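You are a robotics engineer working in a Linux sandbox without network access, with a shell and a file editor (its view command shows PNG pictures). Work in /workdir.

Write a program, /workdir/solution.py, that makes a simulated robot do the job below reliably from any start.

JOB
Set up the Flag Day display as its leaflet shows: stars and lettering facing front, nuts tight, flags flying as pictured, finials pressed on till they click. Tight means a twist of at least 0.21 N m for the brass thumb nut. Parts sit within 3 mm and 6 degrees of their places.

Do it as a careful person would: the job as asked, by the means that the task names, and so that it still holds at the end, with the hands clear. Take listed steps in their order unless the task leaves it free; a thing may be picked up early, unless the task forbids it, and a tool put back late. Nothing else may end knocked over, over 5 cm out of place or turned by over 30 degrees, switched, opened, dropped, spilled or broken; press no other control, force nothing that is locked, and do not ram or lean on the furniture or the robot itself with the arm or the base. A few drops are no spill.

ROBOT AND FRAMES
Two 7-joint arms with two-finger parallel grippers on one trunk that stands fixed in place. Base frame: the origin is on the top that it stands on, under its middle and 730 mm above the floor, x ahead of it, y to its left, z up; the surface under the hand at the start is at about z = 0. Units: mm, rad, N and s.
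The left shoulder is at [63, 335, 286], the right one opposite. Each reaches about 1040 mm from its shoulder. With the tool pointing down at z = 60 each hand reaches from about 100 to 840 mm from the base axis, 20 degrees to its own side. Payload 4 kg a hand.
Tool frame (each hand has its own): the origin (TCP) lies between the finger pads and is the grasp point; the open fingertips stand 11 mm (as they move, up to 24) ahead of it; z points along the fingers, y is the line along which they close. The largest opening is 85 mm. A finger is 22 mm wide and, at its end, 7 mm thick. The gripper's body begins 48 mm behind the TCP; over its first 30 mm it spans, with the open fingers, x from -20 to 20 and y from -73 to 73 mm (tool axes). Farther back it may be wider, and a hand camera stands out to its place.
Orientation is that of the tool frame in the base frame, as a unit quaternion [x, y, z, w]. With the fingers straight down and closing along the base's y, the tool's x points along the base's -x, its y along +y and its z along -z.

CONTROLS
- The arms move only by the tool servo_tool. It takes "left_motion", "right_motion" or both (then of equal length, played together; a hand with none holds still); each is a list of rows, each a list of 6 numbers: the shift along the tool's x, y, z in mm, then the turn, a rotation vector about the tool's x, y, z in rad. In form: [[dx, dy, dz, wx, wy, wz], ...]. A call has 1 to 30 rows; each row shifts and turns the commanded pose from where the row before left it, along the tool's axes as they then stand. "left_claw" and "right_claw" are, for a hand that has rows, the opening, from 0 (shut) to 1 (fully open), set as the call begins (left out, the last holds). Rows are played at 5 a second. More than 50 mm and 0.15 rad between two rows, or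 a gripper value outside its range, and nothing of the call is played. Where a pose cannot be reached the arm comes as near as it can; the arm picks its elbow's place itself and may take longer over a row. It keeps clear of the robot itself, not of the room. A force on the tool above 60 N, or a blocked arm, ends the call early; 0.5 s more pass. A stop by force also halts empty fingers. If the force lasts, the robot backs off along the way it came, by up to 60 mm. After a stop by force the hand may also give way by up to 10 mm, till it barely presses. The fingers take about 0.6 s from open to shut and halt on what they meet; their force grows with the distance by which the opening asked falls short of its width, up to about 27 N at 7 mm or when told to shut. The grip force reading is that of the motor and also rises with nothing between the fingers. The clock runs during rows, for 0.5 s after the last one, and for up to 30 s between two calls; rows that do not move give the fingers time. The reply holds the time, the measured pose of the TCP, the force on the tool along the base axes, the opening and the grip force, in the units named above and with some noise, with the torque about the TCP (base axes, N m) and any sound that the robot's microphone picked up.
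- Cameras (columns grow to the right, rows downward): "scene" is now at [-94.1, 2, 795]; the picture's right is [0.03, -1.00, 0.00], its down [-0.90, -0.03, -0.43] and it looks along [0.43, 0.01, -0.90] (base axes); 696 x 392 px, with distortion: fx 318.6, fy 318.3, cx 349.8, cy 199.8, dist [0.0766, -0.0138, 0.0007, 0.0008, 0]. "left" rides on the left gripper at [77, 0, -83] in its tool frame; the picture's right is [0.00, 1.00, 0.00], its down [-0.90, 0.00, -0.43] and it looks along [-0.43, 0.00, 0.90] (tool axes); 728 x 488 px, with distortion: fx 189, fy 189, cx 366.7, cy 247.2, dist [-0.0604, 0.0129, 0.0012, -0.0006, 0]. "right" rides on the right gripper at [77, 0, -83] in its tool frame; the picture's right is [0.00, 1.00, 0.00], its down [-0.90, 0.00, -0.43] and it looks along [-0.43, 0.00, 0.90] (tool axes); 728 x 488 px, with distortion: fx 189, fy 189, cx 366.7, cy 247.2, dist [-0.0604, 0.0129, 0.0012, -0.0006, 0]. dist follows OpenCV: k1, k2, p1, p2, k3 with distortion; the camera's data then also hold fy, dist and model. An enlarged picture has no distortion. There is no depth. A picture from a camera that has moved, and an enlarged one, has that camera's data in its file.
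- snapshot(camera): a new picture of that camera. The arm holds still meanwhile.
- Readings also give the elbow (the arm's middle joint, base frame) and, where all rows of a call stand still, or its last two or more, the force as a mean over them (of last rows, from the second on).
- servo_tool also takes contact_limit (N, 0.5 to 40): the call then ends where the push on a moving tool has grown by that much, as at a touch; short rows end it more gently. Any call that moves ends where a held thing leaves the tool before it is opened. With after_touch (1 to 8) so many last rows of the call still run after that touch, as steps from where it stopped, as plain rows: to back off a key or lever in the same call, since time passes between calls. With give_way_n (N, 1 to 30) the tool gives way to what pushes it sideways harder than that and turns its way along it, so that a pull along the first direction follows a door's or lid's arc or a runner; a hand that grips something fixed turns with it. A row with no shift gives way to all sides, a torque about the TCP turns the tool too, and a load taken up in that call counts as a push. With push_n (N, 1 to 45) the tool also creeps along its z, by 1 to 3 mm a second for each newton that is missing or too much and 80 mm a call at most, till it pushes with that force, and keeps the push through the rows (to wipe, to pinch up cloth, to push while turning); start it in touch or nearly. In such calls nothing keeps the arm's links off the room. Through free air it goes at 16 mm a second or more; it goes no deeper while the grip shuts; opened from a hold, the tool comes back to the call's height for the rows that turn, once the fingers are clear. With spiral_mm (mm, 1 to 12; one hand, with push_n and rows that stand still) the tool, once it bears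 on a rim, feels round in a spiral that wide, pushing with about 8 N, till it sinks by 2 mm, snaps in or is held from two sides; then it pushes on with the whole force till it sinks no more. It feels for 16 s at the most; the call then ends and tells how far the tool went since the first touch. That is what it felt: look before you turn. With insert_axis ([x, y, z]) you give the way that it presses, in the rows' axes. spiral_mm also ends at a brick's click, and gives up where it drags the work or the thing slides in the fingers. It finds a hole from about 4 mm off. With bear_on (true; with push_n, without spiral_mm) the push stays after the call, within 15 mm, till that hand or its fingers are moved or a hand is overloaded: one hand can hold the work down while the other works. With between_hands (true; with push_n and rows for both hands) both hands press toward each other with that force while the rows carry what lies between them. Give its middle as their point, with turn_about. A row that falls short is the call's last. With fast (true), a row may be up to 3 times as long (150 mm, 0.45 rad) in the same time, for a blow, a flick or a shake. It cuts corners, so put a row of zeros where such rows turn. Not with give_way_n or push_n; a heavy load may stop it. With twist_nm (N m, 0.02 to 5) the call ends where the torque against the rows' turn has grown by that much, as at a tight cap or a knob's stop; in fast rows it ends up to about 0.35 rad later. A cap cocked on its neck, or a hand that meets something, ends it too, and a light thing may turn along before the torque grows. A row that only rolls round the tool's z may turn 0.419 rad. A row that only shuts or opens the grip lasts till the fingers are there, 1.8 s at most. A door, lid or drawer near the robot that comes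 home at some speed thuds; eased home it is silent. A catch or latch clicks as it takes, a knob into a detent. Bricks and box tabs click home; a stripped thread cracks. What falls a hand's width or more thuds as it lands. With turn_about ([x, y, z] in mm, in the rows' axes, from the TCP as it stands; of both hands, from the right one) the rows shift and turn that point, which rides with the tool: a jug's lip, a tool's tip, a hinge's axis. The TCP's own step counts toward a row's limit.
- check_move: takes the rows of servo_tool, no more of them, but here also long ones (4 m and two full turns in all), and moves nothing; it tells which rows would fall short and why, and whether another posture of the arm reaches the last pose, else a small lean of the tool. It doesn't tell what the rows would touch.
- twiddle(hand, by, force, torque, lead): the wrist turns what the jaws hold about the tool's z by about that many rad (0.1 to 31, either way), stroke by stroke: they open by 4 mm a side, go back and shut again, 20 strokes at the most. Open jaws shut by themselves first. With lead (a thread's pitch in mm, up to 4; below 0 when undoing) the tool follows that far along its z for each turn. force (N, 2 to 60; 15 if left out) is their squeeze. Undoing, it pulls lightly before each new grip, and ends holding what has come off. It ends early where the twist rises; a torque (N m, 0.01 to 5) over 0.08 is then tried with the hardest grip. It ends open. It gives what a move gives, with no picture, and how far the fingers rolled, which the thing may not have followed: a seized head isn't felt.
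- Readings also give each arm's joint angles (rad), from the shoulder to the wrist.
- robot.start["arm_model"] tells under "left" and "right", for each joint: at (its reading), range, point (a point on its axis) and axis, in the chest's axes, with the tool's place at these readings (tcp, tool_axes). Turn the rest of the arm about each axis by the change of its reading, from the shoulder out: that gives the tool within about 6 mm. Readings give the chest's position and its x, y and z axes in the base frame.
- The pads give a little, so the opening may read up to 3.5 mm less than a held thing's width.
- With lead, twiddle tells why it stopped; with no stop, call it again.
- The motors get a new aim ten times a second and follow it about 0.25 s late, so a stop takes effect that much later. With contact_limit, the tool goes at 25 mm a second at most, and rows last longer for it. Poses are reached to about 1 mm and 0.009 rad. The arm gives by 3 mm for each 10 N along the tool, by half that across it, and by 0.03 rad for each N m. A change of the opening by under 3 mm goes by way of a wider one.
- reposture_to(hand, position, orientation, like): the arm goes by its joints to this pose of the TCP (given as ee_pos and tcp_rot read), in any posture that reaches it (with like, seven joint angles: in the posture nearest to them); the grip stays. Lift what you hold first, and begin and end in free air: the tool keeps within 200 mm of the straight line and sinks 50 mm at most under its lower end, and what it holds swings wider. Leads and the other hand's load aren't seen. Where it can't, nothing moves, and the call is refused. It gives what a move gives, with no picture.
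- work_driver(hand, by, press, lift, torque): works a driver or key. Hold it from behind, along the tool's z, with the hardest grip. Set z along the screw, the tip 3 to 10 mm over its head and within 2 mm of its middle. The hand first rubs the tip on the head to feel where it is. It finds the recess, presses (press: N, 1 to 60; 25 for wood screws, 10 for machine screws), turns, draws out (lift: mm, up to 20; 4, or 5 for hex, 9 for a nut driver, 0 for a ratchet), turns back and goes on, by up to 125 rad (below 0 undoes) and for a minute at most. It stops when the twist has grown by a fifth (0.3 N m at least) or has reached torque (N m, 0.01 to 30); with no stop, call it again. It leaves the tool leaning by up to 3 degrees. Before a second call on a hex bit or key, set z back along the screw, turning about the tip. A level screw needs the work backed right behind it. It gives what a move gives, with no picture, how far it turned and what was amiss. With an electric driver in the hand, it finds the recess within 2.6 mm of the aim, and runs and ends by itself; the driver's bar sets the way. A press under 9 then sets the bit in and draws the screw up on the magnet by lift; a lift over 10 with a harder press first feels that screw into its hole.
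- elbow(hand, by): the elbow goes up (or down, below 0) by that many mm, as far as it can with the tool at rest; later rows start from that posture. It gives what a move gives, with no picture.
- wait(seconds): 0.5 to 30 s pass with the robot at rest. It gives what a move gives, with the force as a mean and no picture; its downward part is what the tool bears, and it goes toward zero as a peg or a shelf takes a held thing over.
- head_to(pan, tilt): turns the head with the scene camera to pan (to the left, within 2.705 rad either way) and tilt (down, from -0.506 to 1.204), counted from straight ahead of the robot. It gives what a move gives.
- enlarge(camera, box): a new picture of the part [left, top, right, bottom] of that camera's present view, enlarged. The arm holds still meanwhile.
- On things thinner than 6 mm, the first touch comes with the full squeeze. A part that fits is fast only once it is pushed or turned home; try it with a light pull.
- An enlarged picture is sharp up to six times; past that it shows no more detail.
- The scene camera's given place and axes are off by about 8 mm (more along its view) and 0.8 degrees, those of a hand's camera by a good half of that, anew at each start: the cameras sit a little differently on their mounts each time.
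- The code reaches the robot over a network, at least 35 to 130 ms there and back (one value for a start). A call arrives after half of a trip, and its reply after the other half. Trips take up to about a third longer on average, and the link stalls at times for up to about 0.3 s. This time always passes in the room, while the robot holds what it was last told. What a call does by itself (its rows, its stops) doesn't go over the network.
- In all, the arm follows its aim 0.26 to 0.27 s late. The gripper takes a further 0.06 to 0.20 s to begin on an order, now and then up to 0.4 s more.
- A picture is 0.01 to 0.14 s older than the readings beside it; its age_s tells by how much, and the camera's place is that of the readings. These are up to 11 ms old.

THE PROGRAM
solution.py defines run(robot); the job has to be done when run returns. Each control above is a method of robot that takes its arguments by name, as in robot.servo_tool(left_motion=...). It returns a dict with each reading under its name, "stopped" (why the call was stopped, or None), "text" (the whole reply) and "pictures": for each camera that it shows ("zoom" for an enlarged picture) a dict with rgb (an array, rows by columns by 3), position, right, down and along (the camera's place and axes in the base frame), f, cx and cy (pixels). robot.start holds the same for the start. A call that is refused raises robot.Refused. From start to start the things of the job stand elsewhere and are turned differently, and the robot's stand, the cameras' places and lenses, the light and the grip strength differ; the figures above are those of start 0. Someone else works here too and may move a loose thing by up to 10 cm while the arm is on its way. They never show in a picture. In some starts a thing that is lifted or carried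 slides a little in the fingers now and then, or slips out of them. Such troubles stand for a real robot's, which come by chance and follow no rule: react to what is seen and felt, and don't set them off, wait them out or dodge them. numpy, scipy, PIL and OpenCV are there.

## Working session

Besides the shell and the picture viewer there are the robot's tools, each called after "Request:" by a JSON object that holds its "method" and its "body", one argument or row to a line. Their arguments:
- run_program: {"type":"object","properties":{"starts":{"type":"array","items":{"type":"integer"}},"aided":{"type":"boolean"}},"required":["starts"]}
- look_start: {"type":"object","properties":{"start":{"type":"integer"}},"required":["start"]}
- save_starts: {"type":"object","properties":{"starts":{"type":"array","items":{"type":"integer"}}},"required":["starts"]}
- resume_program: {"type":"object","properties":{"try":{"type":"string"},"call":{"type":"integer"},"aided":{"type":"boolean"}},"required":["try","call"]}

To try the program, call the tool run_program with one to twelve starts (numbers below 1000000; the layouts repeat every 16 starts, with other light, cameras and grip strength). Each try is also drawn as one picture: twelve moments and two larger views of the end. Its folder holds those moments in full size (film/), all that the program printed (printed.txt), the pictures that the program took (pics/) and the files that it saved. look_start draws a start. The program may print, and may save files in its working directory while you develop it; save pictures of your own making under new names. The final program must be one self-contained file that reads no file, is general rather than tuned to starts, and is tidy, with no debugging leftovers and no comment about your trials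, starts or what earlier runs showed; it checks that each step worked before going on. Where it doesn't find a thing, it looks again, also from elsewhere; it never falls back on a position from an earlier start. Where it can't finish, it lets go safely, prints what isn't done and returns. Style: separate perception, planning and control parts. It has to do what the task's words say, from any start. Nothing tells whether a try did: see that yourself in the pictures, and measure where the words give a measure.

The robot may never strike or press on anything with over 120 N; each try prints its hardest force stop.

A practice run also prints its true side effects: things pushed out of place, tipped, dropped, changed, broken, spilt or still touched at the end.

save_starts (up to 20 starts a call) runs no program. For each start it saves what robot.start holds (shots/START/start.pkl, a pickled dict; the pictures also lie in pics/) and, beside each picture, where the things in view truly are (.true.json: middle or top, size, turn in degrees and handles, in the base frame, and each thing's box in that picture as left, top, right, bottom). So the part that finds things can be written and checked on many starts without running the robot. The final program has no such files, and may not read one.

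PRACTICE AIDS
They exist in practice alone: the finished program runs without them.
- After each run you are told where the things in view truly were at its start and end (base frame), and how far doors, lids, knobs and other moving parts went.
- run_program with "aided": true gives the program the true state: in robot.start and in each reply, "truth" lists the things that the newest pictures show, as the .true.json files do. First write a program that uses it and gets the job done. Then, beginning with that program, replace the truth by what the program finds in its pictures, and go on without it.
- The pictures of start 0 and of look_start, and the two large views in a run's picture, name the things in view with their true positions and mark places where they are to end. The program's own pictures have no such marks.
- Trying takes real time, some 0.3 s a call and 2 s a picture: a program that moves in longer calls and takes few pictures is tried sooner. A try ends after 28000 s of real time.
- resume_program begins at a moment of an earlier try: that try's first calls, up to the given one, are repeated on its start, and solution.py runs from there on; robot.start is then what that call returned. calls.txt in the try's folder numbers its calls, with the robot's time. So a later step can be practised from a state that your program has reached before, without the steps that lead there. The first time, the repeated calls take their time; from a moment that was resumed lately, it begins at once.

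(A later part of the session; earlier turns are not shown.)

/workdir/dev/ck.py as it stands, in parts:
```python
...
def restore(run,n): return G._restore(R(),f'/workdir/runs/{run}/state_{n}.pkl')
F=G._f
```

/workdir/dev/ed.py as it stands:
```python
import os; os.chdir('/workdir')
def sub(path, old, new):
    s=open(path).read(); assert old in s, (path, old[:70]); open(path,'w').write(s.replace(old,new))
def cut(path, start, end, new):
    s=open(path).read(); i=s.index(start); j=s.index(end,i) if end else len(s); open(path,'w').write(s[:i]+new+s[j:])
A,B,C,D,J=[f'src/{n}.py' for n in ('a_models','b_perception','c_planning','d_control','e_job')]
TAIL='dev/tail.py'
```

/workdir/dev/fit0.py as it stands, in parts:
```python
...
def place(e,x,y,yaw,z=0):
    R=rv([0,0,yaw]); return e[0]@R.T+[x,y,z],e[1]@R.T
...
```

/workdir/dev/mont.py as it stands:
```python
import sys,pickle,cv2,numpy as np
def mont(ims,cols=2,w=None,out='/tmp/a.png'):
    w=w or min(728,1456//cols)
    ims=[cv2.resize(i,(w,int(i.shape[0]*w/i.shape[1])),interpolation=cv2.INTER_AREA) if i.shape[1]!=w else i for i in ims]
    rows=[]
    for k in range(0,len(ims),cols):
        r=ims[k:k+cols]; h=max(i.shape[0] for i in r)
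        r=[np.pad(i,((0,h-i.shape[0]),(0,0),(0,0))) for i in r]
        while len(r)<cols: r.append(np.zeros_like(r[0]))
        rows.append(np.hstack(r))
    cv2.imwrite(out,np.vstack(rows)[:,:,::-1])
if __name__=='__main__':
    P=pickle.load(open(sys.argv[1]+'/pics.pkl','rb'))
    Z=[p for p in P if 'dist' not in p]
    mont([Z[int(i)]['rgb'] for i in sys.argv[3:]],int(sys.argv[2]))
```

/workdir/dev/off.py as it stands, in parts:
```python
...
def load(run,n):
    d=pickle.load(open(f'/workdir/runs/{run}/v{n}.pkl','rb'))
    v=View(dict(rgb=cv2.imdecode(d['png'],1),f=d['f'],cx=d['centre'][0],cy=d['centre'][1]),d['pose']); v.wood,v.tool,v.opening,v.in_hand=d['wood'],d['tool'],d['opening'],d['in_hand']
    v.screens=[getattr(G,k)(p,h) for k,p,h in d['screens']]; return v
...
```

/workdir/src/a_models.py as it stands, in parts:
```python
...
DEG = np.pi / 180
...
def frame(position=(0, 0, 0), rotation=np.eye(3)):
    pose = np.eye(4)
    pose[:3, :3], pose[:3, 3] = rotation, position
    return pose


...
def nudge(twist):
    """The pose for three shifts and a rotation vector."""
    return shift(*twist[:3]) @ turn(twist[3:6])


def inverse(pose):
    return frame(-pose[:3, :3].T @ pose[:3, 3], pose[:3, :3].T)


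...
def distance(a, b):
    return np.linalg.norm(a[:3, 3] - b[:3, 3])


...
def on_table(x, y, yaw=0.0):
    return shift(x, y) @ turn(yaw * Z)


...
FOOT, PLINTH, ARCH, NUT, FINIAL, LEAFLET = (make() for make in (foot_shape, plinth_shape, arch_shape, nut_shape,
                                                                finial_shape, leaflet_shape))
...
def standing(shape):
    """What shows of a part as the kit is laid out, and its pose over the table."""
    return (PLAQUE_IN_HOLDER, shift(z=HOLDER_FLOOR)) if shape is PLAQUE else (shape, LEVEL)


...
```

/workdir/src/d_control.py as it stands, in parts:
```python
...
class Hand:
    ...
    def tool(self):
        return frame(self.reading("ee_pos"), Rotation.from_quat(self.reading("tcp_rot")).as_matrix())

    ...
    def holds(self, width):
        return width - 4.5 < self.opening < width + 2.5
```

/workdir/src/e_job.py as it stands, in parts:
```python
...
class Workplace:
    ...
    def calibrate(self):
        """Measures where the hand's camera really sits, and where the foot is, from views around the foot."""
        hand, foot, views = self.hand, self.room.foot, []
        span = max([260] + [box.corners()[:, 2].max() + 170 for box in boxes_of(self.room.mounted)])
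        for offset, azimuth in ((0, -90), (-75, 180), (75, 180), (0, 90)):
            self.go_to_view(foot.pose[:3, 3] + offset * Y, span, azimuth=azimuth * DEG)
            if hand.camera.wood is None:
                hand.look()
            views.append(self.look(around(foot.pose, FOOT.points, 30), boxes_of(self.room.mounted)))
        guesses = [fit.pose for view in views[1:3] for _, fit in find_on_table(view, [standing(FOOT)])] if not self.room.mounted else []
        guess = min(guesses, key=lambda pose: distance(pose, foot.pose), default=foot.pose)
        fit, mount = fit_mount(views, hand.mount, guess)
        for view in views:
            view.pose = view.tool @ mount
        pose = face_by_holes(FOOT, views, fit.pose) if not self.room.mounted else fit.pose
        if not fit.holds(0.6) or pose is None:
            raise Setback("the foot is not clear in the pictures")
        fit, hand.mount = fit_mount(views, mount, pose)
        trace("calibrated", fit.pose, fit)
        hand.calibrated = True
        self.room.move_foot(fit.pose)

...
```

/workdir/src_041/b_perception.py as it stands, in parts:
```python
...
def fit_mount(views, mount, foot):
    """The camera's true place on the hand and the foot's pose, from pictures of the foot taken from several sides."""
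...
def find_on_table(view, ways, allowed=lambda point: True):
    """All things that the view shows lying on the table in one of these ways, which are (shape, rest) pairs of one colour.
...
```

```bash
cd /workdir; cat src/b_perception.py | sed -n 1,345p
```

```text
# ======================================================================================
# Perception
# ======================================================================================

def ramp(value, off, on):
    return np.clip((value - off) / (on - off), 0, 1)


# Colour classes, from the logarithms of red/green, blue/green and brightness relative to the table's wood.
COLOURS = {
    "gold": lambda r, b, light: ramp(b + np.minimum(r, 0) - np.clip(light, 0, 0.2), -0.33, -0.55) * ramp(np.abs(r - 0.15), 0.55, 0.35),
    "red": lambda r, b, light: ramp(r, 0.35, 0.65),
    "blue": lambda r, b, light: ramp(b, 0.4, 0.6) * ramp(r, 0.2, 0.05) * ramp(light, 0.1, -0.2),
    "iron": lambda r, b, light: ramp(b, 0.05, 0.18) * ramp(b, 0.6, 0.45) * ramp(np.abs(r + 0.15), 0.35, 0.2)
    * ramp(light, -0.2, -0.45),
    "white": lambda r, b, light: ramp(b - r, 0.06, 0.2) * ramp(b, 0.5, 0.38) * ramp(light, -0.7, -0.45)
    * ramp(r, -0.45, -0.3),
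}


class View:
    """A picture as a pinhole camera sees it, with that camera's pose."""

    def __init__(self, picture, pose):
        self.rgb, self.pose = np.ascontiguousarray(picture["rgb"]), pose
        self.f, self.centre = picture["f"], np.array([picture["cx"], picture["cy"]])
        if "dist" in picture:
            lens = np.array([[self.f, 0, picture["cx"]], [0, picture["fy"], picture["cy"]], [0, 0, 1]])
            flat = np.array([[self.f, 0, picture["cx"]], [0, self.f, picture["cy"]], [0, 0, 1]])
            self.rgb = cv2.undistort(self.rgb, lens, np.asarray(picture["dist"], float), None, flat)
        self.size = np.array(self.rgb.shape[1::-1])
        self.smooth = cv2.GaussianBlur(self.rgb.astype(np.float32), (0, 0), 0.8)
        self.wood = None        # the table's colour in this camera
        self.tool = None        # the tool's pose, for a hand camera
        self.screens = []       # boxes that hide what lies behind them
        self._classes = {}

    @property
    def eye(self):
        return self.pose[:3, 3]

    def pinhole(self, local):
        return local[..., :2] / np.maximum(local[..., 2:], 1.0) * self.f + self.centre

    def project(self, points):
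        return self.pinhole(carry(inverse(self.pose), points))

    def depth(self, points):
        return carry(inverse(self.pose), points)[..., 2]

    def ground(self, pixel, z):
        """The point at height z that the pixel shows."""
        ray = self.pose[:3, :3] @ np.append((np.asarray(pixel) - self.centre) / self.f, 1.0)
        return self.eye + ray * (z - self.eye[2]) / min(ray[2], -1e-3)

    def within(self, pixels, border=3):
        return ((pixels >= border) & (pixels < self.size - 1 - border)).all(axis=-1)

    def shows(self, points):
        shown = self.within(self.project(points)) & (self.depth(points) > 10)
        for box in self.screens:
            shown &= ~box.hides(self.eye, points)
        return shown

    def tints(self):
        logs = np.log((self.smooth + 3) / (self.wood + 3)).astype(np.float32)
        return logs[..., 0] - logs[..., 1], logs[..., 2] - logs[..., 1], logs[..., 1]

    def likeness(self, colour):
        if colour not in self._classes:
            self._classes[colour] = COLOURS[colour](*self.tints()).astype(np.float32)
        return self._classes[colour]

    def evidence(self, colour):
        """+1 where a pixel has the colour, -1 where it has not, 0 where the view is blocked."""
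        signed = 2 * self.likeness(colour) - 1
        for box in self.screens:
            if self.depth(box.corners()).min() > 5:
                paint(signed, [self.project(box.corners())], 0.0)
        return signed


def sample(image, pixels):
    pixels = np.asarray(pixels, np.float32)
    grid = pixels.reshape(-1, pixels.shape[-2], 2)
    values = cv2.remap(image, grid, None, cv2.INTER_LINEAR, borderMode=cv2.BORDER_CONSTANT)
    return values.reshape(pixels.shape[:-1] + image.shape[2:])


def paint(image, pixel_sets, value):
    for pixels in pixel_sets:
        hull = cv2.convexHull(np.clip(pixels * 8, -3e5, 3e5).round().astype(np.int32))
        cv2.fillConvexPoly(image, hull, value, shift=3)
    return image


def wood_colour(view):
    """The table's colour: the median of the wood-like pixels in front of the robot."""
    points = np.array(list(product(range(120, 560, 8), range(-350, 350, 8), [0])), float)
    colours = sample(view.smooth, view.project(points[view.shows(points)])) + 1
    red, blue = np.log(colours[:, 0] / colours[:, 1]), np.log(colours[:, 2] / colours[:, 1])
    warmth = np.where((colours[:, 1] > 45) & (red < 0.6), red - blue, 0.0)
    typical = np.percentile(warmth, 75)
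    return np.median(colours[np.abs(warmth - typical) < 0.08], axis=0)


# ---- Fitting a shape's edges to pictures ----

def walk(corners, pixels, spacing):
    """Points and directions along a closed polygon, about that many pixels apart."""
    lengths = np.minimum(np.linalg.norm(np.roll(pixels, -1, axis=0) - pixels, axis=1), 1500.0)
    ends = np.cumsum(lengths)
    marks = np.linspace(0, ends[-1], max(20, int(ends[-1] / spacing)), endpoint=False) + 0.01 * ends[-1]
    marks %= ends[-1] + 1e-9
    side = np.minimum(np.searchsorted(ends, marks), len(ends) - 1)
    steps = (np.roll(corners, -1, axis=0) - corners)[side]
    share = 1 - (ends[side] - marks) / (lengths[side] + 1e-9)
    return corners[side] + steps * np.clip(share, 0, 1)[:, None], unit(steps)


OUTLINE, HOLE, CREASE = range(3)
STRONG = 12     # a step in colour that counts as an edge whatever the colours are


def visible_edges(shape, local, view):
    """Points on the shape's edges in its own frame, their outward directions in the picture, and their kinds.
    local is the shape's pose in the camera's frame."""
    def pixels_of(points):
        return view.pinhole(carry(local, points))

    def dots(loop, kind):
        points, along = walk(loop, pixels_of(loop), 5.0)
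        tangent = unit(pixels_of(points + 0.05 * along) - pixels_of(points))
        winding = np.sign(cv2.contourArea(pixels_of(loop).astype(np.float32), oriented=True))
        normals = winding * np.c_[tangent[:, 1], -tangent[:, 0]]
        keep = (kind == HOLE) | ((sample(cover, pixels_of(points) + 2.5 * normals) < 60) == (kind == OUTLINE))
        return points[keep], normals[keep], np.full(keep.sum(), kind)

    def facing(rim):
        return unit(np.cross(rim[1] - rim[0], rim[2] - rim[1])) @ unit(inverse(local)[:3, 3] - rim[0])

    loops = [piece[cv2.convexHull(pixels_of(piece).astype(np.float32), returnPoints=False).ravel()] for piece in shape.pieces]
    cover = paint(np.zeros(view.size[::-1], np.uint8), [pixels_of(loop) for loop in loops], 255)
    found = [dots(loop, OUTLINE) for loop in loops] + [dots(rim, HOLE) for rim in shape.holes if facing(rim) > 0.6]
    found += [dots(rim, CREASE) for rim in shape.creases if facing(rim) > 0.2]
    points, normals, kinds = (np.concatenate(column) for column in zip(*found))
    shown = view.shows(carry(view.pose @ local, points))
    return points[shown], normals[shown], kinds[shown]


def find_edges(view, colour, pixels, normals, kinds, reach, fringe):
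    """For each pixel, how far along its normal the picture's edge lies, and whether there is one.
    Colours are judged fringe pixels to either side of the edge, since shiny things mirror their background near it."""
    offsets, kinds = np.arange(-reach - 3, reach + 3.01, 0.5), kinds[:, None]
    line = pixels[:, None] + offsets[None, :, None] * normals[:, None]
    across = np.c_[-normals[:, 1], normals[:, 0]][:, None]
    profile = sum(sample(view.smooth, line + k * across) for k in (-1.2, 0, 1.2)) / 3
    inside, outside = (sample(view.likeness(colour), line[:, 6:-6] + k * normals[:, None]) for k in (-fringe, fringe))
    change = profile[:, 4:] - profile[:, :-4]
    slope = np.where(kinds == HOLE, np.maximum(change.sum(axis=2), 0) / np.sqrt(3), np.linalg.norm(change, axis=2))
    middle = slope[:, 4:-4]
    peak = (middle >= slope[:, 3:-5]) & (middle >= slope[:, 5:-3]) & (middle > 4)
    fitting = np.choose(kinds, [(0.1 + inside) * (1.15 - outside), 1 / (1 + profile[:, :-12].mean(axis=2) / 15), 0.5 + inside])
    score = peak * np.sqrt(middle) * fitting * np.exp(-0.5 * (offsets[6:-6] / (0.8 * reach)) ** 2)
    rows, best = np.arange(len(pixels)), score.argmax(axis=1)
    before, at, after = (slope[rows, best + 4 + k] for k in (-2, 0, 2))
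    fine = np.clip(0.5 * (before - after) / np.minimum(before - 2 * at + after, -1e-6), -0.5, 0.5)
    sure = (kinds != OUTLINE) | (inside > 0.2) | (middle > STRONG)
    return offsets[6:-6][best] + fine, (sure & (score > 0))[rows, best]


def swung(pose, axes, turns):
    """The pose, turned in several ways about the x and y of the axes."""
    moves = np.tile(np.eye(4), (len(turns), 1, 1))
    moves[:, :3, :3] = Rotation.from_rotvec(np.c_[turns, np.zeros(len(turns))]).as_matrix()
    return axes @ moves @ inverse(axes) @ pose


def edge_scores(shape, view, guess, poses):
    """For each of these poses near the guess, how well the shape's edges lie on those of the picture, from 0 to 1."""
    points, normals, _ = visible_edges(shape, inverse(view.pose) @ guess, view)
    if len(points) < 8:
        return np.zeros(len(poses))
    pixels = view.project(carry_each(poses, points))
    across = normals * max(1.0, 0.25 * view.f / np.median(view.depth(carry(guess, points))))
    along = across[:, ::-1] * (-1, 1)
    steps, slants = (np.linalg.norm(sample(view.smooth, pixels + way) - sample(view.smooth, pixels - way), axis=2) for way in (across, along))
    strength = np.maximum(steps - slants, 0) * view.within(pixels, 6)
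    weights = 1 / (3 + (normals @ normals.T > 0.85).sum(axis=1))      # a long straight edge tells no more than a short one
    return strength / (strength + 8) @ weights / weights.sum()


def disc(radius, pitch):
    spots = np.array(list(product(np.arange(-radius, radius + 1e-6, pitch), repeat=2)))
    return spots[np.linalg.norm(spots, axis=1) <= radius]


@dataclass(eq=False)
class Fit:
    values: np.ndarray          # the fitted parameters
    spread: np.ndarray          # their standard errors
    count: int = 0              # the number of points on the visible outline that the pictures confirm
    total: int = 0              # the number of all its points
    weakest: float = 0.0        # the confirmed share of its least confirmed side
    pose: np.ndarray = None

    @property
    def support(self):
        return self.count / max(self.total, 1)

    @property
    def score(self):
        return 2 * self.count - self.total

    def holds(self, support=0.6, weakest=0.0):
        return self.support >= support and self.weakest >= weakest and self.count >= 15


def weakest_side(normals, confirmed):
    """The least share of confirmed points among the four sides of an outline."""
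    angles = np.arctan2(normals[:, 1], normals[:, 0])
    sides = np.round((angles - np.angle(np.exp(4j * angles).sum()) / 4) / (np.pi / 2)).astype(int) % 4
    return min((confirmed[sides == side].mean() for side in range(4) if np.sum(sides == side) >= 3), default=0.0)


@dataclass(eq=False)
class Edges:
    """A shape's visible edge points and where one picture shows them."""
    view: View
    points: np.ndarray
    normals: np.ndarray
    kinds: np.ndarray
    seen_at: np.ndarray
    found: np.ndarray
    tolerance: np.ndarray

    def misses(self, local):
        return ((self.view.pinhole(carry(local, self.points)) - self.seen_at) * self.normals).sum(axis=1)


def match_edges(shape, local, view, reach):
    points, normals, kinds = visible_edges(shape, local, view)
    if not len(points):
        return None
    placed = carry(local, points)
    pixels, per_mm = view.pinhole(placed), view.f / np.median(placed[:, 2])
    span = int(np.clip(max(reach, 0.7) * per_mm, 3, 70))
    offset, found = find_edges(view, shape.colour, pixels, normals, kinds, span, max(3.0, 0.9 * per_mm))
    return Edges(view, points, normals, kinds, pixels + offset[:, None] * normals, found, np.full(len(points), span / 6))


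def align(shape, views, local_pose, sigma, reach):
    """Finds the parameters for which the shape's edges meet those of the pictures.
    local_pose(values, view) is the shape's pose in the camera's frame; sigma is each parameter's prior spread, and
    reach is how many mm the edges may be off at first."""
    def gather(name):
        return np.concatenate([getattr(edges, name) for edges in matches])

    def misses(trial):
        return np.concatenate([edges.misses(local_pose(trial, edges.view)) for edges in matches])

    sigma = np.asarray(sigma, float)
    free, values = np.flatnonzero(sigma), np.zeros(len(sigma))
    for share in (1.0, 1.0, 0.5, 0.25, 0.0, 0.0, 0.0):
        matches = [edges for view in views if (edges := match_edges(shape, local_pose(values, view), view, share * reach))]
        if not matches or gather("found").sum() < 8:
            return Fit(values, sigma)
        found, tolerance, on_outline = gather("found"), gather("tolerance"), gather("kinds") == OUTLINE
        errors = misses(values)
        slopes = [(misses(values + 1e-4 * sigma * np.eye(len(sigma))[k]) - errors) / 1e-4 for k in free]
        slopes, swell = np.transpose(slopes + [0.5 * on_outline]), 0.0      # blur makes a whole outline swell or shrink
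        for loosen in (4, 2, 1, 1, 1):
            weights = found / (1 + (errors / (loosen * tolerance)) ** 2) / (2 * tolerance) ** 2
            normal = slopes.T @ (slopes * weights[:, None]) + np.eye(len(free) + 1)
            step = -np.linalg.solve(normal, slopes.T @ (weights * errors) + np.append(values[free] / sigma[free], swell))
            values[free] += step[:-1] * sigma[free]
            errors, swell = errors + slopes @ step, swell + step[-1]
    spread = sigma.copy()
    spread[free] *= np.sqrt(np.diag(np.linalg.inv(normal)))[:-1]
    confirmed = (found & (np.abs(errors) < 3 * tolerance))[on_outline]
    return Fit(values, spread, int(confirmed.sum()), len(confirmed), weakest_side(gather("normals")[on_outline], confirmed))


def fit_pose(shape, views, guess, axes, sigma, reach):
    """Refines a pose by shifts along and turns about the given axes."""
    rest = inverse(axes) @ guess
    fit = align(shape, views, lambda values, view: inverse(view.pose) @ axes @ nudge(values) @ rest, sigma, reach)
    fit.pose = axes @ nudge(fit.values) @ rest
    return fit


def fit_on_table(shape, views, guess, reach):
    spin = 0.3 if shape.period or guess[2, 2] < 0.9 else 0.0
    return fit_pose(shape, views, guess, frame(guess[:3, 3]), (30, 30, 0, 0, 0, spin), reach)


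def grip_axes(view, part, pads):
    """Axes at the middle of the pads: y along the closing line, z along the part's (or its x, if it is held by its top and bottom)."""
    closing = view.tool[:3, 1]
    along = part[:3, 2] if abs(closing @ part[:3, 2]) < 0.7 else part[:3, 0]
    return from_axes(pads, (np.cross(closing, along), closing, along))


def fit_held(shape, view, guess, pads, slide, pivot, reach=6):
    """A part between the fingers, which may have slid along its own z and pivoted about the pads by about that much."""
    sigma = (2, 0.7, slide, 0.01, pivot, 0.2 if shape is NUT else 0.005)
    return fit_pose(shape, [view], guess, grip_axes(view, guess, pads), sigma, reach)


def colour_breaks(view, poses):
    """For a staff in each of these poses, the greatest step in colour along the middle of its lower end (if that shows)."""
    near_rim = STAFF_RADIUS * unit(carry(inverse(poses[0]), view.eye) * (1, 1, 0)) + 1.5 * Z
    ends = carry_each(poses, near_rim[None])
    rays = unit(ends - view.eye)
    line = ends + np.arange(1.0, 16, 0.5)[:, None] * unit(np.cross(rays, np.cross(poses[:, None, :3, 2], rays)))
    shown = view.shows(line.reshape(-1, 3)).reshape(len(poses), -1)
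    steps = np.linalg.norm(np.diff(sample(view.smooth, view.project(line)), axis=1), axis=2)
    return np.where(shown[:, 5], (steps[:, :-4] * np.logical_and.accumulate(shown, axis=1)[:, 5:]).max(axis=1), np.inf)


def locate_held_staff(shape, view, guess, pads, swing=35.0):
    """A staff between the fingers, by its lower end, which may have swung that far and must not be mistaken for the rim
    of a hole behind it."""
    axes, length = frame(pads, view.tool[:3, :3]), np.linalg.norm(guess[:3, 3] - pads)
    asides, swings = np.arange(-2.4, 2.5, 0.4), np.arange(-swing, swing, 0.35)
    poses = swung(guess, axes, np.array(list(product(asides, swings))) / length).reshape(len(asides), -1, 4, 4)
    tolls = 0.3 * ramp(colour_breaks(view, poses[len(asides) // 2]), 5, 20) + 0.1 * np.tanh(np.abs(swings) / 12)
    scores = edge_scores(shape, view, guess, poses.reshape(-1, 4, 4)) - np.tile(tolls, len(asides))
    start = poses.reshape(-1, 4, 4)[scores.argmax()] if view.shows(guess[None, :3, 3])[0] else guess
    return fit_held(shape, view, start, pads, 0.1, 0.01, 0)


def locate_held_plaque(view, guess, pads):
    """The plaque between the fingers. It is seen edge-on, so only its two ends tell how it has slid and pivoted."""
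    axes = grip_axes(view, guess, pads)
    centred = fit_pose(PLAQUE, [view], guess, axes, (0, 0.7, 0, 0.01, 0, 0.005), 2).pose
    moves = np.array(list(product(np.arange(-14, 14, 0.4), np.arange(-0.3, 0.3, 0.008))))
    poses = swung(centred, axes, np.outer(moves[:, 1], (0, 1)))
    poses[:, :3, 3] += np.outer(moves[:, 0], axes[:3, 2])
    tolls = 0.12 * np.tanh(np.linalg.norm(moves / (12, 0.15), axis=1))
    start = poses[(edge_scores(PLAQUE, view, centred, poses) - tolls).argmax()]
    return fit_pose(PLAQUE, [view], start, axes, (0.5, 0.3, 0.5, 0.005, 0.01, 0.003), 0)
```

```bash
cd /workdir; sed -n 345,644p src/b_perception.py
```

```text
def locate_held(shape, view, guess, pads, slide):
    """A part between the fingers, which may have moved far from the guess, or not at all."""
    def merit(fit):
        return fit.support + 0.2 * fit.weakest + 0.002 * fit.count - 0.2 * angle_between(guess, fit.pose)

    if shape is PLAQUE and abs(view.tool[:3, 1] @ guess[:3, 1]) > 0.7:
        return locate_held_plaque(view, guess, pads)
    axes, extent = frame(pads, view.tool[:3, :3]), np.linalg.norm(carry(guess, shape.points) - pads, axis=1).max()
    firm, fit = fit_held(shape, view, guess, pads, 0.1, 0.02), fit_held(shape, view, guess, pads, slide, 0.06)
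    if not (firm.holds(0.75) or fit.holds(0.75)):
        pivots = np.arange(0, 0.9, min(10 / extent, 0.25))
        moves = [nudge((x, 0, z, 0, pivot, 0)) for pivot in {*pivots, *-pivots} for x, z in product((0, -8, 8), (0, 8))]
        fit = max((fit_held(shape, view, axes @ move @ inverse(axes) @ guess, pads, slide, 0.06) for move in moves), key=merit)
    near = abs((inverse(guess) @ fit.pose)[2, 3]) < 1.8 and guess[:3, 2] @ fit.pose[:3, 2] > np.cos(0.06)
    return firm if firm.support > fit.support - (0.1 if near or shape is FINIAL else 0.03) else fit


def locate_seated(shape, view, seat):
    """A part that should be in its seat, but may stand higher or askew."""
    spin = 0.2 * (shape is NUT)
    home = fit_pose(shape, [view], seat, seat, (0.6, 0.6, 0.5, 0.01, 0.01, spin), 1.5)
    fit = fit_pose(shape, [view], seat, seat, (0.6, 0.6, 5, 0.02, 0.08 if shape is PLAQUE else 0.02, spin), 6)
    return home if home.holds(fit.support - 0.03, fit.weakest - 0.2) else fit


def fit_mount(views, mount, foot):
    """The camera's true place on the hand and the foot's pose, from pictures of the foot taken from several sides."""
    def local_pose(values, view):
        return inverse(view.tool @ mount @ nudge(values[6:])) @ foot @ nudge(values)

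    fit = align(FOOT, views, local_pose, (30, 30, 0, 0, 0, 0.2, 10, 10, 10, 0.03, 0.03, 0.03), 14)
    fit.pose = foot @ nudge(fit.values)
    return fit, mount @ nudge(fit.values[6:])


# ---- Finding things whose place is not known ----

def match_outline(view, signed, shape, pose):
    """Slides the shape's outline over the evidence near that pose.
    Returns the best pose, how many pixels it explains, and how well it is filled and set off from its surroundings."""
    for _ in range(2):
        outlines = [view.project(carry(pose, piece)) for piece in shape.pieces]
        low, high = np.vstack(outlines).min(axis=0), np.vstack(outlines).max(axis=0)
        zoom, rim, slack = 72 / (high - low).max(), 6, 34
        size = np.ceil((high - low) * zoom).astype(int) + 2 * rim + 1
        body = paint(np.zeros(size[::-1], np.float32), [(points - low) * zoom + rim for points in outlines], 1.0)
        halo = cv2.dilate(body, np.ones((2 * rim + 1,) * 2)) - cv2.dilate(body, np.ones((5, 5)))
        warp = np.c_[zoom * np.eye(2), rim + slack - zoom * low]
        patch = cv2.warpAffine(signed, warp, tuple(int(n) for n in size + 2 * slack))
        filled, around = (cv2.matchTemplate(patch, kernel / max(kernel.sum(), 1), cv2.TM_CCORR) for kernel in (body, halo))
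        row, column = np.unravel_index((filled - 0.5 * around).argmax(), filled.shape)
        middle = carry(pose, shape.middle)
        moved = view.ground(view.project(middle) + (np.array([column, row]) - slack) / zoom, middle[2])
        pose = shift(*(moved - middle)) @ pose
    return pose, filled[row, column] * body.sum() / zoom ** 2, filled[row, column], -around[row, column]


def find_on_table(view, ways, allowed=lambda point: True):
    """All things that the view shows lying on the table in one of these ways, which are (shape, rest) pairs of one colour.
    Returns (shape, fit) pairs."""
    colour, found = ways[0][0].colour, []
    signed = view.evidence(colour)
    if colour == "white":
        signed = cv2.morphologyEx(signed, cv2.MORPH_CLOSE, np.ones((5, 5)))
    for _ in range(2):
        count, labels, stats, centres = cv2.connectedComponentsWithStats((signed > 0.2).astype(np.uint8))
        known = len(found)
        for blob in sorted(range(1, count), key=lambda k: -stats[k, cv2.CC_STAT_AREA])[:25]:
            trials = [(shape, *match_outline(view, signed, shape, pose)) for shape, rest in ways
                      for pose in guesses_for(view, shape, rest, centres[blob], stats[blob, cv2.CC_STAT_AREA], allowed)]
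            trials = [trial for trial in trials if trial[3] > 0.25 and trial[4] > 0.25]
            for shape, pose, *_ in sorted(trials, key=lambda trial: -trial[2] * (1 + trial[4]))[:2]:
                fit = fit_on_table(shape, [view], pose, 8 if shape.period else 3)
                if fit.holds(0.5):
                    found.append((shape, fit))
                    paint(signed, [view.project(carry(fit.pose, 1.1 * piece)) for piece in shape.pieces], -0.3)
                    break
        if len(found) == known:
            break
    return found


def guesses_for(view, shape, rest, pixel, area, allowed):
    """Poses in which the shape, resting that way, would give a blob of about that area at that pixel."""
    middle = carry(rest, shape.middle)
    spot = view.ground(pixel, middle[2])
    if area < 12 or not allowed(spot):
        return
    period = shape.period if abs(rest[2, 2]) > 0.9 else 2 * np.pi
    for yaw in np.arange(0, period + 1e-3 * (period == 0), 12 * DEG):
        pose = on_table(spot[0], spot[1], yaw) @ shift(-middle[0], -middle[1]) @ rest
        if view.depth(carry(pose, shape.points)).min() > 20:
            full = cv2.contourArea(cv2.convexHull(view.project(carry(pose, shape.points)).astype(np.float32)))
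            if 0.3 < area / max(full, 1) < 3:
                yield pose


def at_rest(shape, pose, props):
    """Whether a part could stay in that pose: not sunk into the table, and on it or on one of the props."""
    lowest, bulk = carry(pose, shape.points)[:, 2].min(), carry(pose, shape.balls[:, :3])
    return lowest > -1.5 and (lowest < 1.5 or any((box.gaps(bulk) - shape.balls[:, 3]).min() < 3 for box in props))


def locate_loose(shape, views, guess, stands, props):
    """How a part near that pose lies, from views of two sides: on the table in any way, or else propped up.
    stands are boxes that it may stick in, props those that it may lean on. Returns what shows of it, and the fit."""
    def near(point):
        return np.linalg.norm((point - carry(guess, shape.middle))[:2]) < 25 + shape.reach / 2

    def variants(view, pose):
        middle = carry(pose, shape.middle)
        return [(view, pose), (view, frame(middle) @ turn(np.pi * Z) @ frame(-middle) @ pose)][:1 + (abs(pose[2, 2]) < 0.9)]

    def propped(view, pose, height):
        middle = carry(pose, shape.middle)
        raised = view.ground(view.project(middle), middle[2] + height)
        return fit_pose(shape, views, frame(raised - middle) @ pose, frame(raised), (10, 10, 10, 0.3, 0.3, 0.3), 3 + shape.reach / 8)

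    starts = [(shape, views[0], guess)] + [(outline, *variant) for view, way in product(views, ways_to_lie(shape))
                                           for outline, fit in find_on_table(view, [way], near) for variant in variants(view, fit.pose)]
    for view in views:
        view.screens += stands
    outline, flat = max(((outline, fit_on_table(outline, views, pose, 3)) for outline, _, pose in starts), key=lambda pair: pair[1].score)
    if flat.holds(0.9):
        return outline, flat
    fits = [propped(view, pose, height) for (_, view, pose), height in product(starts, (0, 8, 16, 32))]
    free = max((fit for fit in fits if at_rest(shape, fit.pose, props)), key=lambda fit: fit.score, default=flat)
    return (shape, free) if free.support > flat.support + 0.08 else (outline, flat)


def vote(views, colour, inside, outside, xs, ys):
    """For each shift (x, y) of two point sets, how well the first has the colour and the second has not."""
    grid = np.stack(np.meshgrid(xs, ys, [0.0], indexing="ij"), axis=-1)[:, :, 0]
    score = np.zeros(grid.shape[:2])
    for view in views:
        signed = view.evidence(colour)
        for points, sign in ((inside, 1), (outside, -1)):
            for point in points:
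                score += sign * sample(signed, view.project(grid + point)) / len(points)
    return score / (2 * len(views))


def find_leaflets(view):
    """The poses of the leaflets that lean at the back of the table."""
    lean, found = turn(-LEAFLET_LEAN * X), []
    along, up = np.linspace(-0.95, 0.95, 10) * LEAFLET_HALF, np.linspace(10, 90, 5)
    inside, outside = ([(x, 0, gap) for x in along] + [(side * (LEAFLET_HALF - gap), 0, z) for side in (-1, 1) for z in up]
                       for gap in (6, -9))
    xs, ys, yaws = np.arange(300, 760, 5.0), np.arange(-600, 1100, 8.0), np.arange(-114, -65, 3) * DEG
    scores = np.array([vote([view], "white", carry(turn(yaw * Z) @ lean, inside), carry(turn(yaw * Z) @ lean, outside), xs, ys)
                       for yaw in yaws])
    while scores.max() > 0.45:
        k, i, j = np.unravel_index(scores.argmax(), scores.shape)
        found.append(on_table(xs[i], ys[j], yaws[k]))
        scores[:, :, np.abs(ys - ys[j]) < 2 * LEAFLET_HALF] = 0
    return found


def find_table_edge(views, ys):
    """The y, among those given, at which the wood gives way to the wall on its right; None if that does not show."""
    xs, counts = np.arange(0, 640, 6.0), 0
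    sides = [np.array(list(product(xs, ys + aside, [0.0]))) for aside in (-14, -5, 5, 14)]
    for view in views:
        shown = np.all([view.shows(points) for points in sides], axis=0).reshape(len(xs), -1)
        far, wall, wood, near = (sample(view.tints()[1], view.project(points.reshape(len(xs), -1, 3))) for points in sides)
        step = np.minimum(far, wall + 0.04) - np.maximum(near, wood - 0.04)
        counts += (shown & (step > 0.07) & (np.abs(near) < 0.15)).sum(axis=0)
    return ys[counts.argmax()] if counts.max() > 50 else None


def staff_votes(views, colour, xs, ys):
    """For each spot (x, y), how much it looks as if a staff of that colour stood there in the rack."""
    heights = np.linspace(RACK_TOP + 5, RACK_FLOOR + STAFF_LENGTH[colour] - 5, 14)
    bare = heights[heights < RACK_FLOOR + STAFF_LENGTH[colour] - BANNER_DROP - BANNER_HEIGHT]
    votes = 0
    for view in views:
        beside = 11 * unit(np.cross(Z, (xs.mean(), ys.mean(), 0) - view.eye))
        flanks = [z * Z + side * beside for z in bare for side in (-1, 1)]
        votes = votes + vote([view], colour, [z * Z for z in heights], flanks, xs, ys) / len(views)
    return votes.astype(np.float32)


def find_rack(views, xs, ys):
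    """The pose of the rack, found by the staffs that stand in it."""
    maps = {colour: staff_votes(views, colour, xs, ys) for colour in STAFF_LENGTH}
    cells = np.stack(np.meshgrid(np.arange(len(ys)), np.arange(len(xs))), axis=-1)
    best, rack = -1.0, None
    for yaw in np.arange(-150, -30, 0.5) * DEG:
        offsets = [carry(turn(yaw * Z), (0, -k * RACK_PITCH, 0))[1::-1] / (xs[1] - xs[0]) for k in range(len(RACK_ORDER))]
        total = sum(np.maximum(sample(maps[colour], cells + offset), 0) for colour, offset in zip(RACK_ORDER, offsets))
        i, j = np.unravel_index(total.argmax(), total.shape)
        if total[i, j] > best:
            best, rack = total[i, j], on_table(xs[i], ys[j], yaw)
    return rack


def filled_slots(views, rack):
    """The numbers of the rack's slots in which a flag stands."""
    spots, near = carry(rack, np.outer(np.arange(len(RACK_ORDER)), -RACK_PITCH * Y)), np.arange(-3.0, 3.1)
    return [k for k, (x, y, _) in enumerate(spots) if staff_votes(views, RACK_ORDER[k], x + near, y + near).max() > 0.3]


def fit_staff(shape, view, guess, pivot, lean):
    """A staff that stands in a hole, by its top. It may have swayed about that height, and leans by lean besides."""
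    length, sways = STAFF_LENGTH[shape.colour], disc(10, 0.3)
    poses = swung(guess, guess @ shift(z=pivot), sways / (length - pivot))
    start = poses[(edge_scores(shape, view, guess, poses) - 0.0015 * (sways ** 2).sum(axis=1)).argmax()]
    return fit_pose(shape, [view], start, start @ shift(z=length), (0.6, 0.6, 0, lean, lean, 0), 0)


def fit_mounted_staff(shape, view, guess):
    """A staff that should be home in its socket, where it can lean a little."""
    axes = guess @ shift(z=SOCKET_DEPTH / 2)
    fit = fit_pose(shape, [view], guess, axes, (0.4, 0.4, 3, 0.02, 0.02, 0), 6)
    return fit if abs(fit.values[2]) > 2 + 2.5 * fit.spread[2] else fit_pose(shape, [view], guess, axes, (0.4, 0.4, 0, 0.02, 0.02, 0), 6)


def fit_crowned_staff(shape, view, guess):
    """A mounted staff by the finial on it, which tells better how it leans. Returns the fits of both."""
    seat = finial_seat(shape.colour)
    finial = fit_pose(FINIAL, [view], guess @ seat, guess @ shift(z=SOCKET_DEPTH / 2), (0.3, 0.3, 0, 0.02, 0.02, 0), 7)
    axes = finial.pose @ shift(z=FINIAL_HEIGHT / 2)
    return fit_pose(shape, [view], finial.pose @ inverse(seat), axes, (0.1, 0.1, 0, 0.005, 0.005, 0), 2), finial


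# ---- Which way round things are ----

def brightness_at(views, points):
    """The median brightness at the points, in the views that show them; None if none does."""
    values = [sample(view.smooth, view.project(points))[view.shows(points)].mean(axis=1) for view in views]
    values = np.concatenate(values)
    return np.median(values) if len(values) else None


def face_by_holes(shape, views, pose):
    """The pose or its half turn, whichever puts the shape's holes on dark spots; None if that is not clear."""
    spots = np.array([rim.mean(axis=0) for rim in shape.holes])
    spots = spots[np.abs(spots[:, 1]) > 5]
    options = [pose, pose @ turn(np.pi * Z)]
    light = [brightness_at(views, carry(option, spots)) for option in options]
    if None in light or min(light) > 0.65 * max(light):
        return None
    return options[int(np.argmin(light))]


def face_by_lettering(views, pose):
    """The plaque's pose or its half turn, whichever has the lettering on the front; None if no face is in sight."""
    face = np.array(list(product(np.linspace(-45, 45, 60), [-3.0], np.linspace(24, 38, 12))))
    options = [pose, pose @ turn(np.pi * Z)]
    sights = [(-option[:3, 1] @ unit(view.eye - option[:3, 3]), k, view) for k, option in enumerate(options)
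              for view in views if view.shows(carry(option, face)).mean() > 0.6]
    facing, k, view = max(sights, key=lambda sight: sight[0], default=(0, 0, None))
    if facing < 0.2:
        return None
    points = carry(options[k], face)
    light = sample(view.tints()[2], view.project(points))[view.shows(points)]
    inked = np.percentile(light, 85) - np.percentile(light, 10) > 0.15
    return options[k if inked else 1 - k]


def face_by_stars(views, pose):
    """Of the four poses that give the plaque this outline, the one that has its red stars where they belong; None if none shows."""
    def redness(option):
        seen = [[sample(view.likeness("red"), view.project(carry(option, star))).mean() for star in stars] for view in views
                if option[:3, 1] @ unit(option[:3, 3] - view.eye) > 0.2]
        return max((min(both) for both in seen), default=0.0)

    stars = [np.array(list(product(x + np.linspace(-4, 4, 9), [-3.0], np.linspace(23, 31, 9)))) for x in (-37, 37)]
    best = max((pose @ frame(PLAQUE.middle) @ turn(np.pi * axis) @ frame(-PLAQUE.middle) for axis in (0 * X, X, Y, Z)), key=redness)
    trace("stars", redness(best))
    return best if redness(best) > 0.12 else None


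def banner_stripes(shape):
    """Points on the middle lines of a banner's stripes beside and below its canton, and +1 for red, -1 for white."""
    top = STAFF_LENGTH[shape.colour] - BANNER_DROP
    share, stripe = (grid.ravel() for grid in np.meshgrid(np.linspace(0.04, 0.97, 24), np.arange(13)))
    keep = (share > 0.45) | (stripe > 6)
    share, stripe = share[keep], stripe[keep]
    wave = 1.1 * np.sin(3 * np.pi * share + 0.35)
    points = np.c_[STAFF_RADIUS + share * BANNER_LENGTH, wave, top - (stripe + 0.5) * BANNER_HEIGHT / 13]
    return points, 1.0 - 2 * (stripe % 2)


def find_banner(shape, view, staff):
    """Turns the staff's pose about its axis till the banner's stripes meet those in the picture.
    Returns that pose and how well they agree, from 0 to 1."""
    points, sign = banner_stripes(shape)
    redness, slides = view.tints()[0], np.arange(-2.0, 2.1, 0.5)[:, None, None] * Z

    def agreement(pose):
        shown = view.shows(carry(pose, points))
        seen = sample(redness, view.project(carry(pose, points + slides))) * shown
        seen = (seen - seen.sum(axis=1, keepdims=True) / max(shown.sum(), 1)) * shown
        return (unit(seen) @ unit(sign - sign.mean())).max()

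    poses = [staff @ turn(angle * Z) for angle in np.arange(-np.pi, np.pi, 0.5 * DEG)]
    return max(((pose, agreement(pose)) for pose in poses), key=lambda option: option[1])
```

```bash
cd /workdir; head -34 runs/050_start137/log.txt | cut -c1-200 | grep -v servo; grep -h "calibrated" runs/050_*/log.txt runs/041_*/log.txt | sed -E 's/.*fit\[sup//; s/ sd.*//' | head -50; cat dev/ck.py
```

```text
1 repos  l t8 p[210.1 454.5 482.9] F[-0.6 -0.5 -0.2] w85.1 g0 dq0.05 
3 repos  r t12 p[433.4 -313.4 392.4] F[0.2 0.0 0.0] w85.2 g0 dq0.02 
4 repos  r t19 p[279.6 -328.1 956.0] F[-0.5 -0.1 -0.3] w85.2 g0 dq0.02 
5 head_ {'pan': -0.15 'tilt': 1.05}
6 snaps {'scene'}
7 repos  l t29 p[351.9 -88.5 366.7] F[1.1 0.1 0.5] w85.1 g0 dq0.01 
9 snaps {'left'}
10 enlar {'left' 'box': [158 2 577 283]}
11 repos  l t37 p[296.5 -108.7 176.7] F[0.0 -0.5 -0.3] w85.1 g0 dq0.03 
12 enlar {'left' 'box': [167 77 438 259]}
13 repos  l t40 p[296.9 41.8 176.9] F[0.2 -0.5 0.2] w85.1 g0 dq0.02 
14 enlar {'left' 'box': [295 77 566 258]}
15 repos  l t45 p[351.9 21.6 177.5] F[0.1 0.6 1.0] w85.1 g0 dq0.01 
16 enlar {'left' 'box': [157 0 578 282]}
* calibrated <365.16 -31.30 0.00 | 0.00 0.00 -91.12> fit[sup 0.99/0.99 n 1076 v [-0.    0.04  0.  ] mr [0. 0. 0.] sd [0.04 0.03 0.  ]]
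17 repos  l t51 p[210.1 454.7 483.2] F[0.8 0.2 0.2] w85.1 g0 dq0.05 
18 repos  r t55 p[365.1 -86.4 276.8] F[-0.7 -0.6 0.1] w85.2 g0 dq0.00 
20 snaps {'right'}
21 enlar {'right' 'box': [158 0 579 281]}
22 repos  r t63 p[310.2 -106.4 177.2] F[-0.4 0.3 0.2] w85.2 g0 dq0.01 
23 enlar {'right' 'box': [169 79 439 260]}
24 repos  r t65 p[309.6 43.9 176.3] F[0.4 0.6 -1.0] w85.2 g0 dq0.03 
25 enlar {'right' 'box': [296 77 565 257]}
26 repos  r t70 p[364.7 23.6 176.4] F[-0.3 0.4 -0.5] w85.2 g0 dq0.03 
27 enlar {'right' 'box': [159 2 579 283]}
* calibrated <373.05 -23.50 0.00 | 0.00 0.00 -91.22> fit[sup 0.85/0.67 n 925 v [0.05 0.01 0.  ] mr [ 0.   0.  -0.4] sd [0.06 0.05 0.  ]]
28 repos  r t79 p[435.2 -51.0 246.8] F[0.6 0.3 -0.4] w85.2 g0 dq0.03 
29 enlar {'right' 'box': [161 0 594 290]}
* seen nut <430.47 163.85 0.00 | 0.00 0.00 1.62> fit[sup 0.91/0.67 n 21 v [-0.98  0.73  0.  ] mr [ 0.   0.  28.3] sd [0.37 0.34 0.  ]]
* seen nut <364.91 -208.30 0.00 | 0.00 0.00 -4.65> fit[sup 0.71/0.40 n 15 v [-0.47 -0.51  0.  ] mr [  0.    0.  -81.1] sd [0.64 0.56 0.  ]]
* seen finial <236.18 14.52 0.00 | 0.00 0.00 0.00> fit[sup 0.97/0.80 n 29 v [2.56 1.27 0.  ] mr [0. 0. 0.] sd [0.66 0.31 0.  ]]
 0.99/0.99 n 1076 v [-0.    0.04  0.  ] mr [0. 0. 0.]
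 0.85/0.67 n 925 v [0.05 0.01 0.  ] mr [ 0.   0.  -0.4]
 0.99/0.98 n 1012 v [-0.01  0.    0.  ] mr [ 0.   0.  -0.1]
 0.99/0.99 n 1023 v [-0.01 -0.01  0.  ] mr [0.  0.  0.1]
 0.99/0.98 n 1048 v [ 0. -0.  0.] mr [0. 0. 0.]
 0.99/0.98 n 1035 v [-0.  0.  0.] mr [0. 0. 0.]
 0.99/0.97 n 1041 v [ 0.02 -0.01  0.  ] mr [ 0.  0. -0.]
 0.99/0.98 n 986 v [-0.01  0.    0.  ] mr [0.  0.  0.1]
 1.00/0.99 n 973 v [0.01 0.02 0.  ] mr [ 0.   0.  -0.1]
 0.99/0.98 n 1055 v [0.   0.02 0.  ] mr [ 0.   0.  -0.1]
 0.99/0.98 n 1088 v [-0.01  0.02  0.  ] mr [0.  0.  0.1]
 1.00/0.99 n 999 v [-0.02  0.02  0.  ] mr [0. 0. 0.]
 1.00/0.99 n 996 v [-0.    0.02  0.  ] mr [0.  0.  0.1]
 0.99/0.98 n 1024 v [-0.    0.02  0.  ] mr [0.  0.  0.1]
 1.00/0.99 n 1004 v [-0.02  0.04  0.  ] mr [ 0.   0.  -0.1]
 0.99/0.97 n 989 v [-0.  0.  0.] mr [ 0.   0.  -0.1]
 0.99/0.98 n 1023 v [-0.03  0.01  0.  ] mr [0. 0. 0.]
 0.99/0.98 n 1068 v [-0.02  0.03  0.  ] mr [ 0.  0. -0.]
 0.99/0.98 n 966 v [-0.  0.  0.] mr [ 0.   0.  -0.1]
 1.00/0.99 n 1055 v [-0.01  0.01  0.  ] mr [ 0.  0. -0.]
 0.96/0.89 n 979 v [0.01 0.   0.  ] mr [ 0.   0.  -0.3]
 0.99/0.99 n 1058 v [ 0.03 -0.04  0.  ] mr [ 0.  0. -0.]
 1.00/0.99 n 973 v [0. 0. 0.] mr [0. 0. 0.]
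 0.99/0.98 n 1003 v [-0. -0.  0.] mr [ 0.  0. -0.]
 1.00/0.99 n 1086 v [0.01 0.   0.  ] mr [ 0.   0.  -0.1]
 0.98/0.94 n 943 v [0. 0. 0.] mr [ 0.  0. -0.]
 0.99/0.98 n 978 v [-0.    0.02  0.  ] mr [0. 0. 0.]
 0.99/0.98 n 1041 v [0.   0.02 0.  ] mr [ 0.  0. -0.]
 0.98/0.96 n 971 v [-0.02 -0.    0.  ] mr [0.  0.  0.1]
 0.99/0.98 n 1016 v [-0.    0.02  0.  ] mr [ 0.  0. -0.]
 1.00/0.98 n 1005 v [-0.   -0.01  0.  ] mr [ 0.   0.  -0.1]
 0.99/0.97 n 1046 v [-0. -0.  0.] mr [ 0.   0.  -0.1]
 0.99/0.98 n 999 v [-0.02  0.03  0.  ] mr [ 0.  0. -0.]
 0.97/0.94 n 981 v [-0.    0.02  0.  ] mr [0. 0. 0.]
 0.99/0.98 n 1042 v [-0.01  0.02  0.  ] mr [0.  0.  0.1]
 1.00/0.99 n 1018 v [-0.01  0.02  0.  ] mr [0.  0.  0.1]
 0.99/0.99 n 1041 v [-0.02 -0.    0.  ] mr [0. 0. 0.]
 0.99/0.98 n 1054 v [-0.01 -0.01  0.  ] mr [ 0.   0.  -0.2]
 0.97/0.93 n 1029 v [ 0. -0.  0.] mr [ 0.  0. -0.]
 0.98/0.96 n 1018 v [-0.  0.  0.] mr [0. 0. 0.]
 0.99/0.98 n 966 v [0.01 0.01 0.  ] mr [ 0.   0.  -0.1]
 0.98/0.96 n 1002 v [ 0.01 -0.01  0.  ] mr [ 0.   0.  -0.1]
 0.98/0.95 n 976 v [-0.  0.  0.] mr [0.  0.  0.1]
 0.97/0.95 n 1016 v [0. 0. 0.] mr [0.  0.  0.1]
 0.99/0.99 n 894 v [-0.01  0.03  0.  ] mr [0.  0.  0.1]
 0.97/0.95 n 959 v [-0.    0.01  0.  ] mr [ 0.   0.  -0.1]
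 0.99/0.99 n 1031 v [0.01 0.01 0.  ] mr [0. 0. 0.]
 1.00/0.98 n 1088 v [-0.01 -0.    0.  ] mr [ 0.  0. -0.]
from off import *
import os
_cwd=os.getcwd(); os.makedirs('/tmp/ck',exist_ok=True); os.chdir('/tmp/ck')
exec(compile(open('/workdir/dev/tail.py').read(),'tail','exec'),G.__dict__); os.chdir(_cwd)
G.trace=lambda *a,**k: None
G.checkpoint=G.trace
class R: start={}; Refused=Exception
def restore(run,n): return G._restore(R(),f'/workdir/runs/{run}/state_{n}.pkl')
F=G._f
```

```bash
cd /workdir/dev; cat off.py; cat > t70.py <<'EOF'
from ck import *
import time
job=restore('050_start137',49); h=job.place.hands['right']; l=job.place.hands['left']
print('found mount', F(inverse(h.stated_mount)@h.mount), 'left', F(inverse(l.stated_mount)@l.mount))
views=[load('050_start137',n) for n in (21,23,25,27)]
foot=on_table(365.16,-31.3,-91.12*DEG)
for v in views: print([F(f.pose) for _,f in find_on_table(v,[standing(FOOT)])])
for g in (foot,):
    t=time.time(); fit,m=fit_mount(views,h.stated_mount,g); print(F(fit.pose),F(fit),F(inverse(h.stated_mount)@m),time.time()-t)
EOF
python3 t70.py
```

```text
import sys,pickle,glob,time,types
G=types.ModuleType('G'); sys.modules['G']=G
exec(compile(''.join(open(f).read() for f in sorted(glob.glob('/workdir/src/[a-e]_*.py'))),'src','exec'),G.__dict__)
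from G import *
from mont import mont
np.set_printoptions(precision=2,suppress=True,linewidth=200)
def overlay(v,items):
    im=v.rgb.copy()
    for shape,pose in items:
        pts,n,h=visible_edges(shape,inverse(v.pose)@pose,v)
        for u,hh in zip(v.project(carry(pose,pts)),h): cv2.circle(im,(int(u[0]*16),int(u[1]*16)),12,(255,255,0) if hh else (0,255,0),-1,cv2.LINE_AA,4)
    return im
def show(T): return '(%.2f %.2f %.2f yaw %.2f tilt %.2f)'%(*T[:3,3],heading(T)/DEG,np.arccos(min(1,abs(T[2,2])))/DEG)
G.trace=lambda *a,**k: None
G.checkpoint=G.trace
def load(run,n):
    d=pickle.load(open(f'/workdir/runs/{run}/v{n}.pkl','rb'))
    v=View(dict(rgb=cv2.imdecode(d['png'],1),f=d['f'],cx=d['centre'][0],cy=d['centre'][1]),d['pose']); v.wood,v.tool,v.opening,v.in_hand=d['wood'],d['tool'],d['opening'],d['in_hand']
    v.screens=[getattr(G,k)(p,h) for k,p,h in d['screens']]; return v
import json
def pic(path):
    d=json.load(open(path+'.json')); d['rgb']=cv2.imread(path+'.png')[:,:,::-1]; return d
found mount <-3.92 -6.73 7.31 | -0.25 0.43 -0.28> left <-3.94 3.73 2.70 | 0.01 0.35 -0.29>
['<360.17 2.92 0.00 | 0.00 0.00 88.56>']
['<373.06 -27.90 0.00 | 0.00 0.00 88.27>']
['<371.83 -24.46 0.00 | 0.00 0.00 88.30>']
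['<368.88 -78.71 0.00 | 0.00 0.00 88.16>']
<364.98 -31.30 0.00 | 0.00 0.00 -91.23> fit[sup 0.99/0.98 n 1090 v [ 0.   -0.18  0.  ] mr [ 0.  0. -2.] sd [0.04 0.03 0.  ]] <3.78 0.16 10.50 | -0.37 0.43 -0.28> 0.17769956588745117
```

```bash
cd /workdir/dev; python3 - <<'EOF'
from ed import *
sub(B, '''    fit.pose = foot @ nudge(fit.values)
    return fit, mount @ nudge(fit.values[6:])
''', '''    fit.pose = foot @ nudge(fit.values)
    return fit, mount @ nudge(fit.values[6:])


def search_mount(views, mount, feet):
    """The best fit_mount from several starts, since the foot's upper and lower edges can be mixed up."""
    results = []
    for way, foot in product((0 * X, X, -X, Y, -Y, Z, -Z), feet):
        results.append(fit_mount(views, mount @ frame(8 * way), foot))
        if results[-1][0].holds(0.96):
            break
    return max(results, key=lambda result: result[0].score)
''')
sub(J, '''        guess = min(guesses, key=lambda pose: distance(pose, foot.pose), default=foot.pose)
        fit, mount = fit_mount(views, hand.mount, guess)
''', '''        fit, mount = search_mount(views, hand.mount, [foot.pose] + sorted(guesses, key=lambda pose: distance(pose, foot.pose))[:2])
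''')
EOF
cat > t70.py <<'EOF'
from ck import *
import re
rng=np.random.default_rng(0); bad=[0,0]; n=0
for d in sorted(glob.glob('/workdir/runs/050_*')):
    run=d.split('/')[-1]; L=open(d+'/log.txt').read().split('\n')
    first=min(int(f.split('_')[-1][:-4]) for f in glob.glob(d+'/state_*.pkl')); job=restore(run,first)
    for i,l in enumerate(L[:60]):
        if l.startswith('* calibrated'):
            ens=[x for x in L[:i] if ' enlar ' in x][-4:]; h=job.place.hands['left' if 'left' in ens[0] else 'right']
            ns=[int(x.split()[0]) for x in ens]; foot=job.place.room.foot.pose
            if run.endswith('137'): foot=on_table(365.1,-31.3,-91.15*DEG)
            views=[load(run,k) for k in ns]; ref,m0=fit_mount(views,h.stated_mount if run.endswith('137') else h.mount,foot); out=''
            for t in range(4):
                m=m0@nudge((*rng.normal(0,(5,5,7)),*rng.normal(0,0.009,3))); rough=foot@nudge((*rng.normal(0,10,2),0,0,0,rng.normal(0,0.03)))
                views=[load(run,k) for k in ns]
                for v in views: v.pose=v.tool@m
                gs=sorted([f.pose for v in views[1:3] for _,f in find_on_table(v,[standing(FOOT)])],key=lambda p:distance(p,rough))
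                a,ma=fit_mount(views,m,gs[0] if gs else rough); b,mb=search_mount(views,m,[rough]+gs[:2]); n+=1
                bad[0]+=distance(ma,m0)>1; bad[1]+=distance(mb,m0)>1
                if distance(mb,m0)>1: print(run,h.side,F(inverse(m0)@m),F(b),F(inverse(m0)@mb))
print(n,bad)
EOF
timeout 560 python3 t70.py
```

```text
96 [np.int64(13), np.int64(0)]
```

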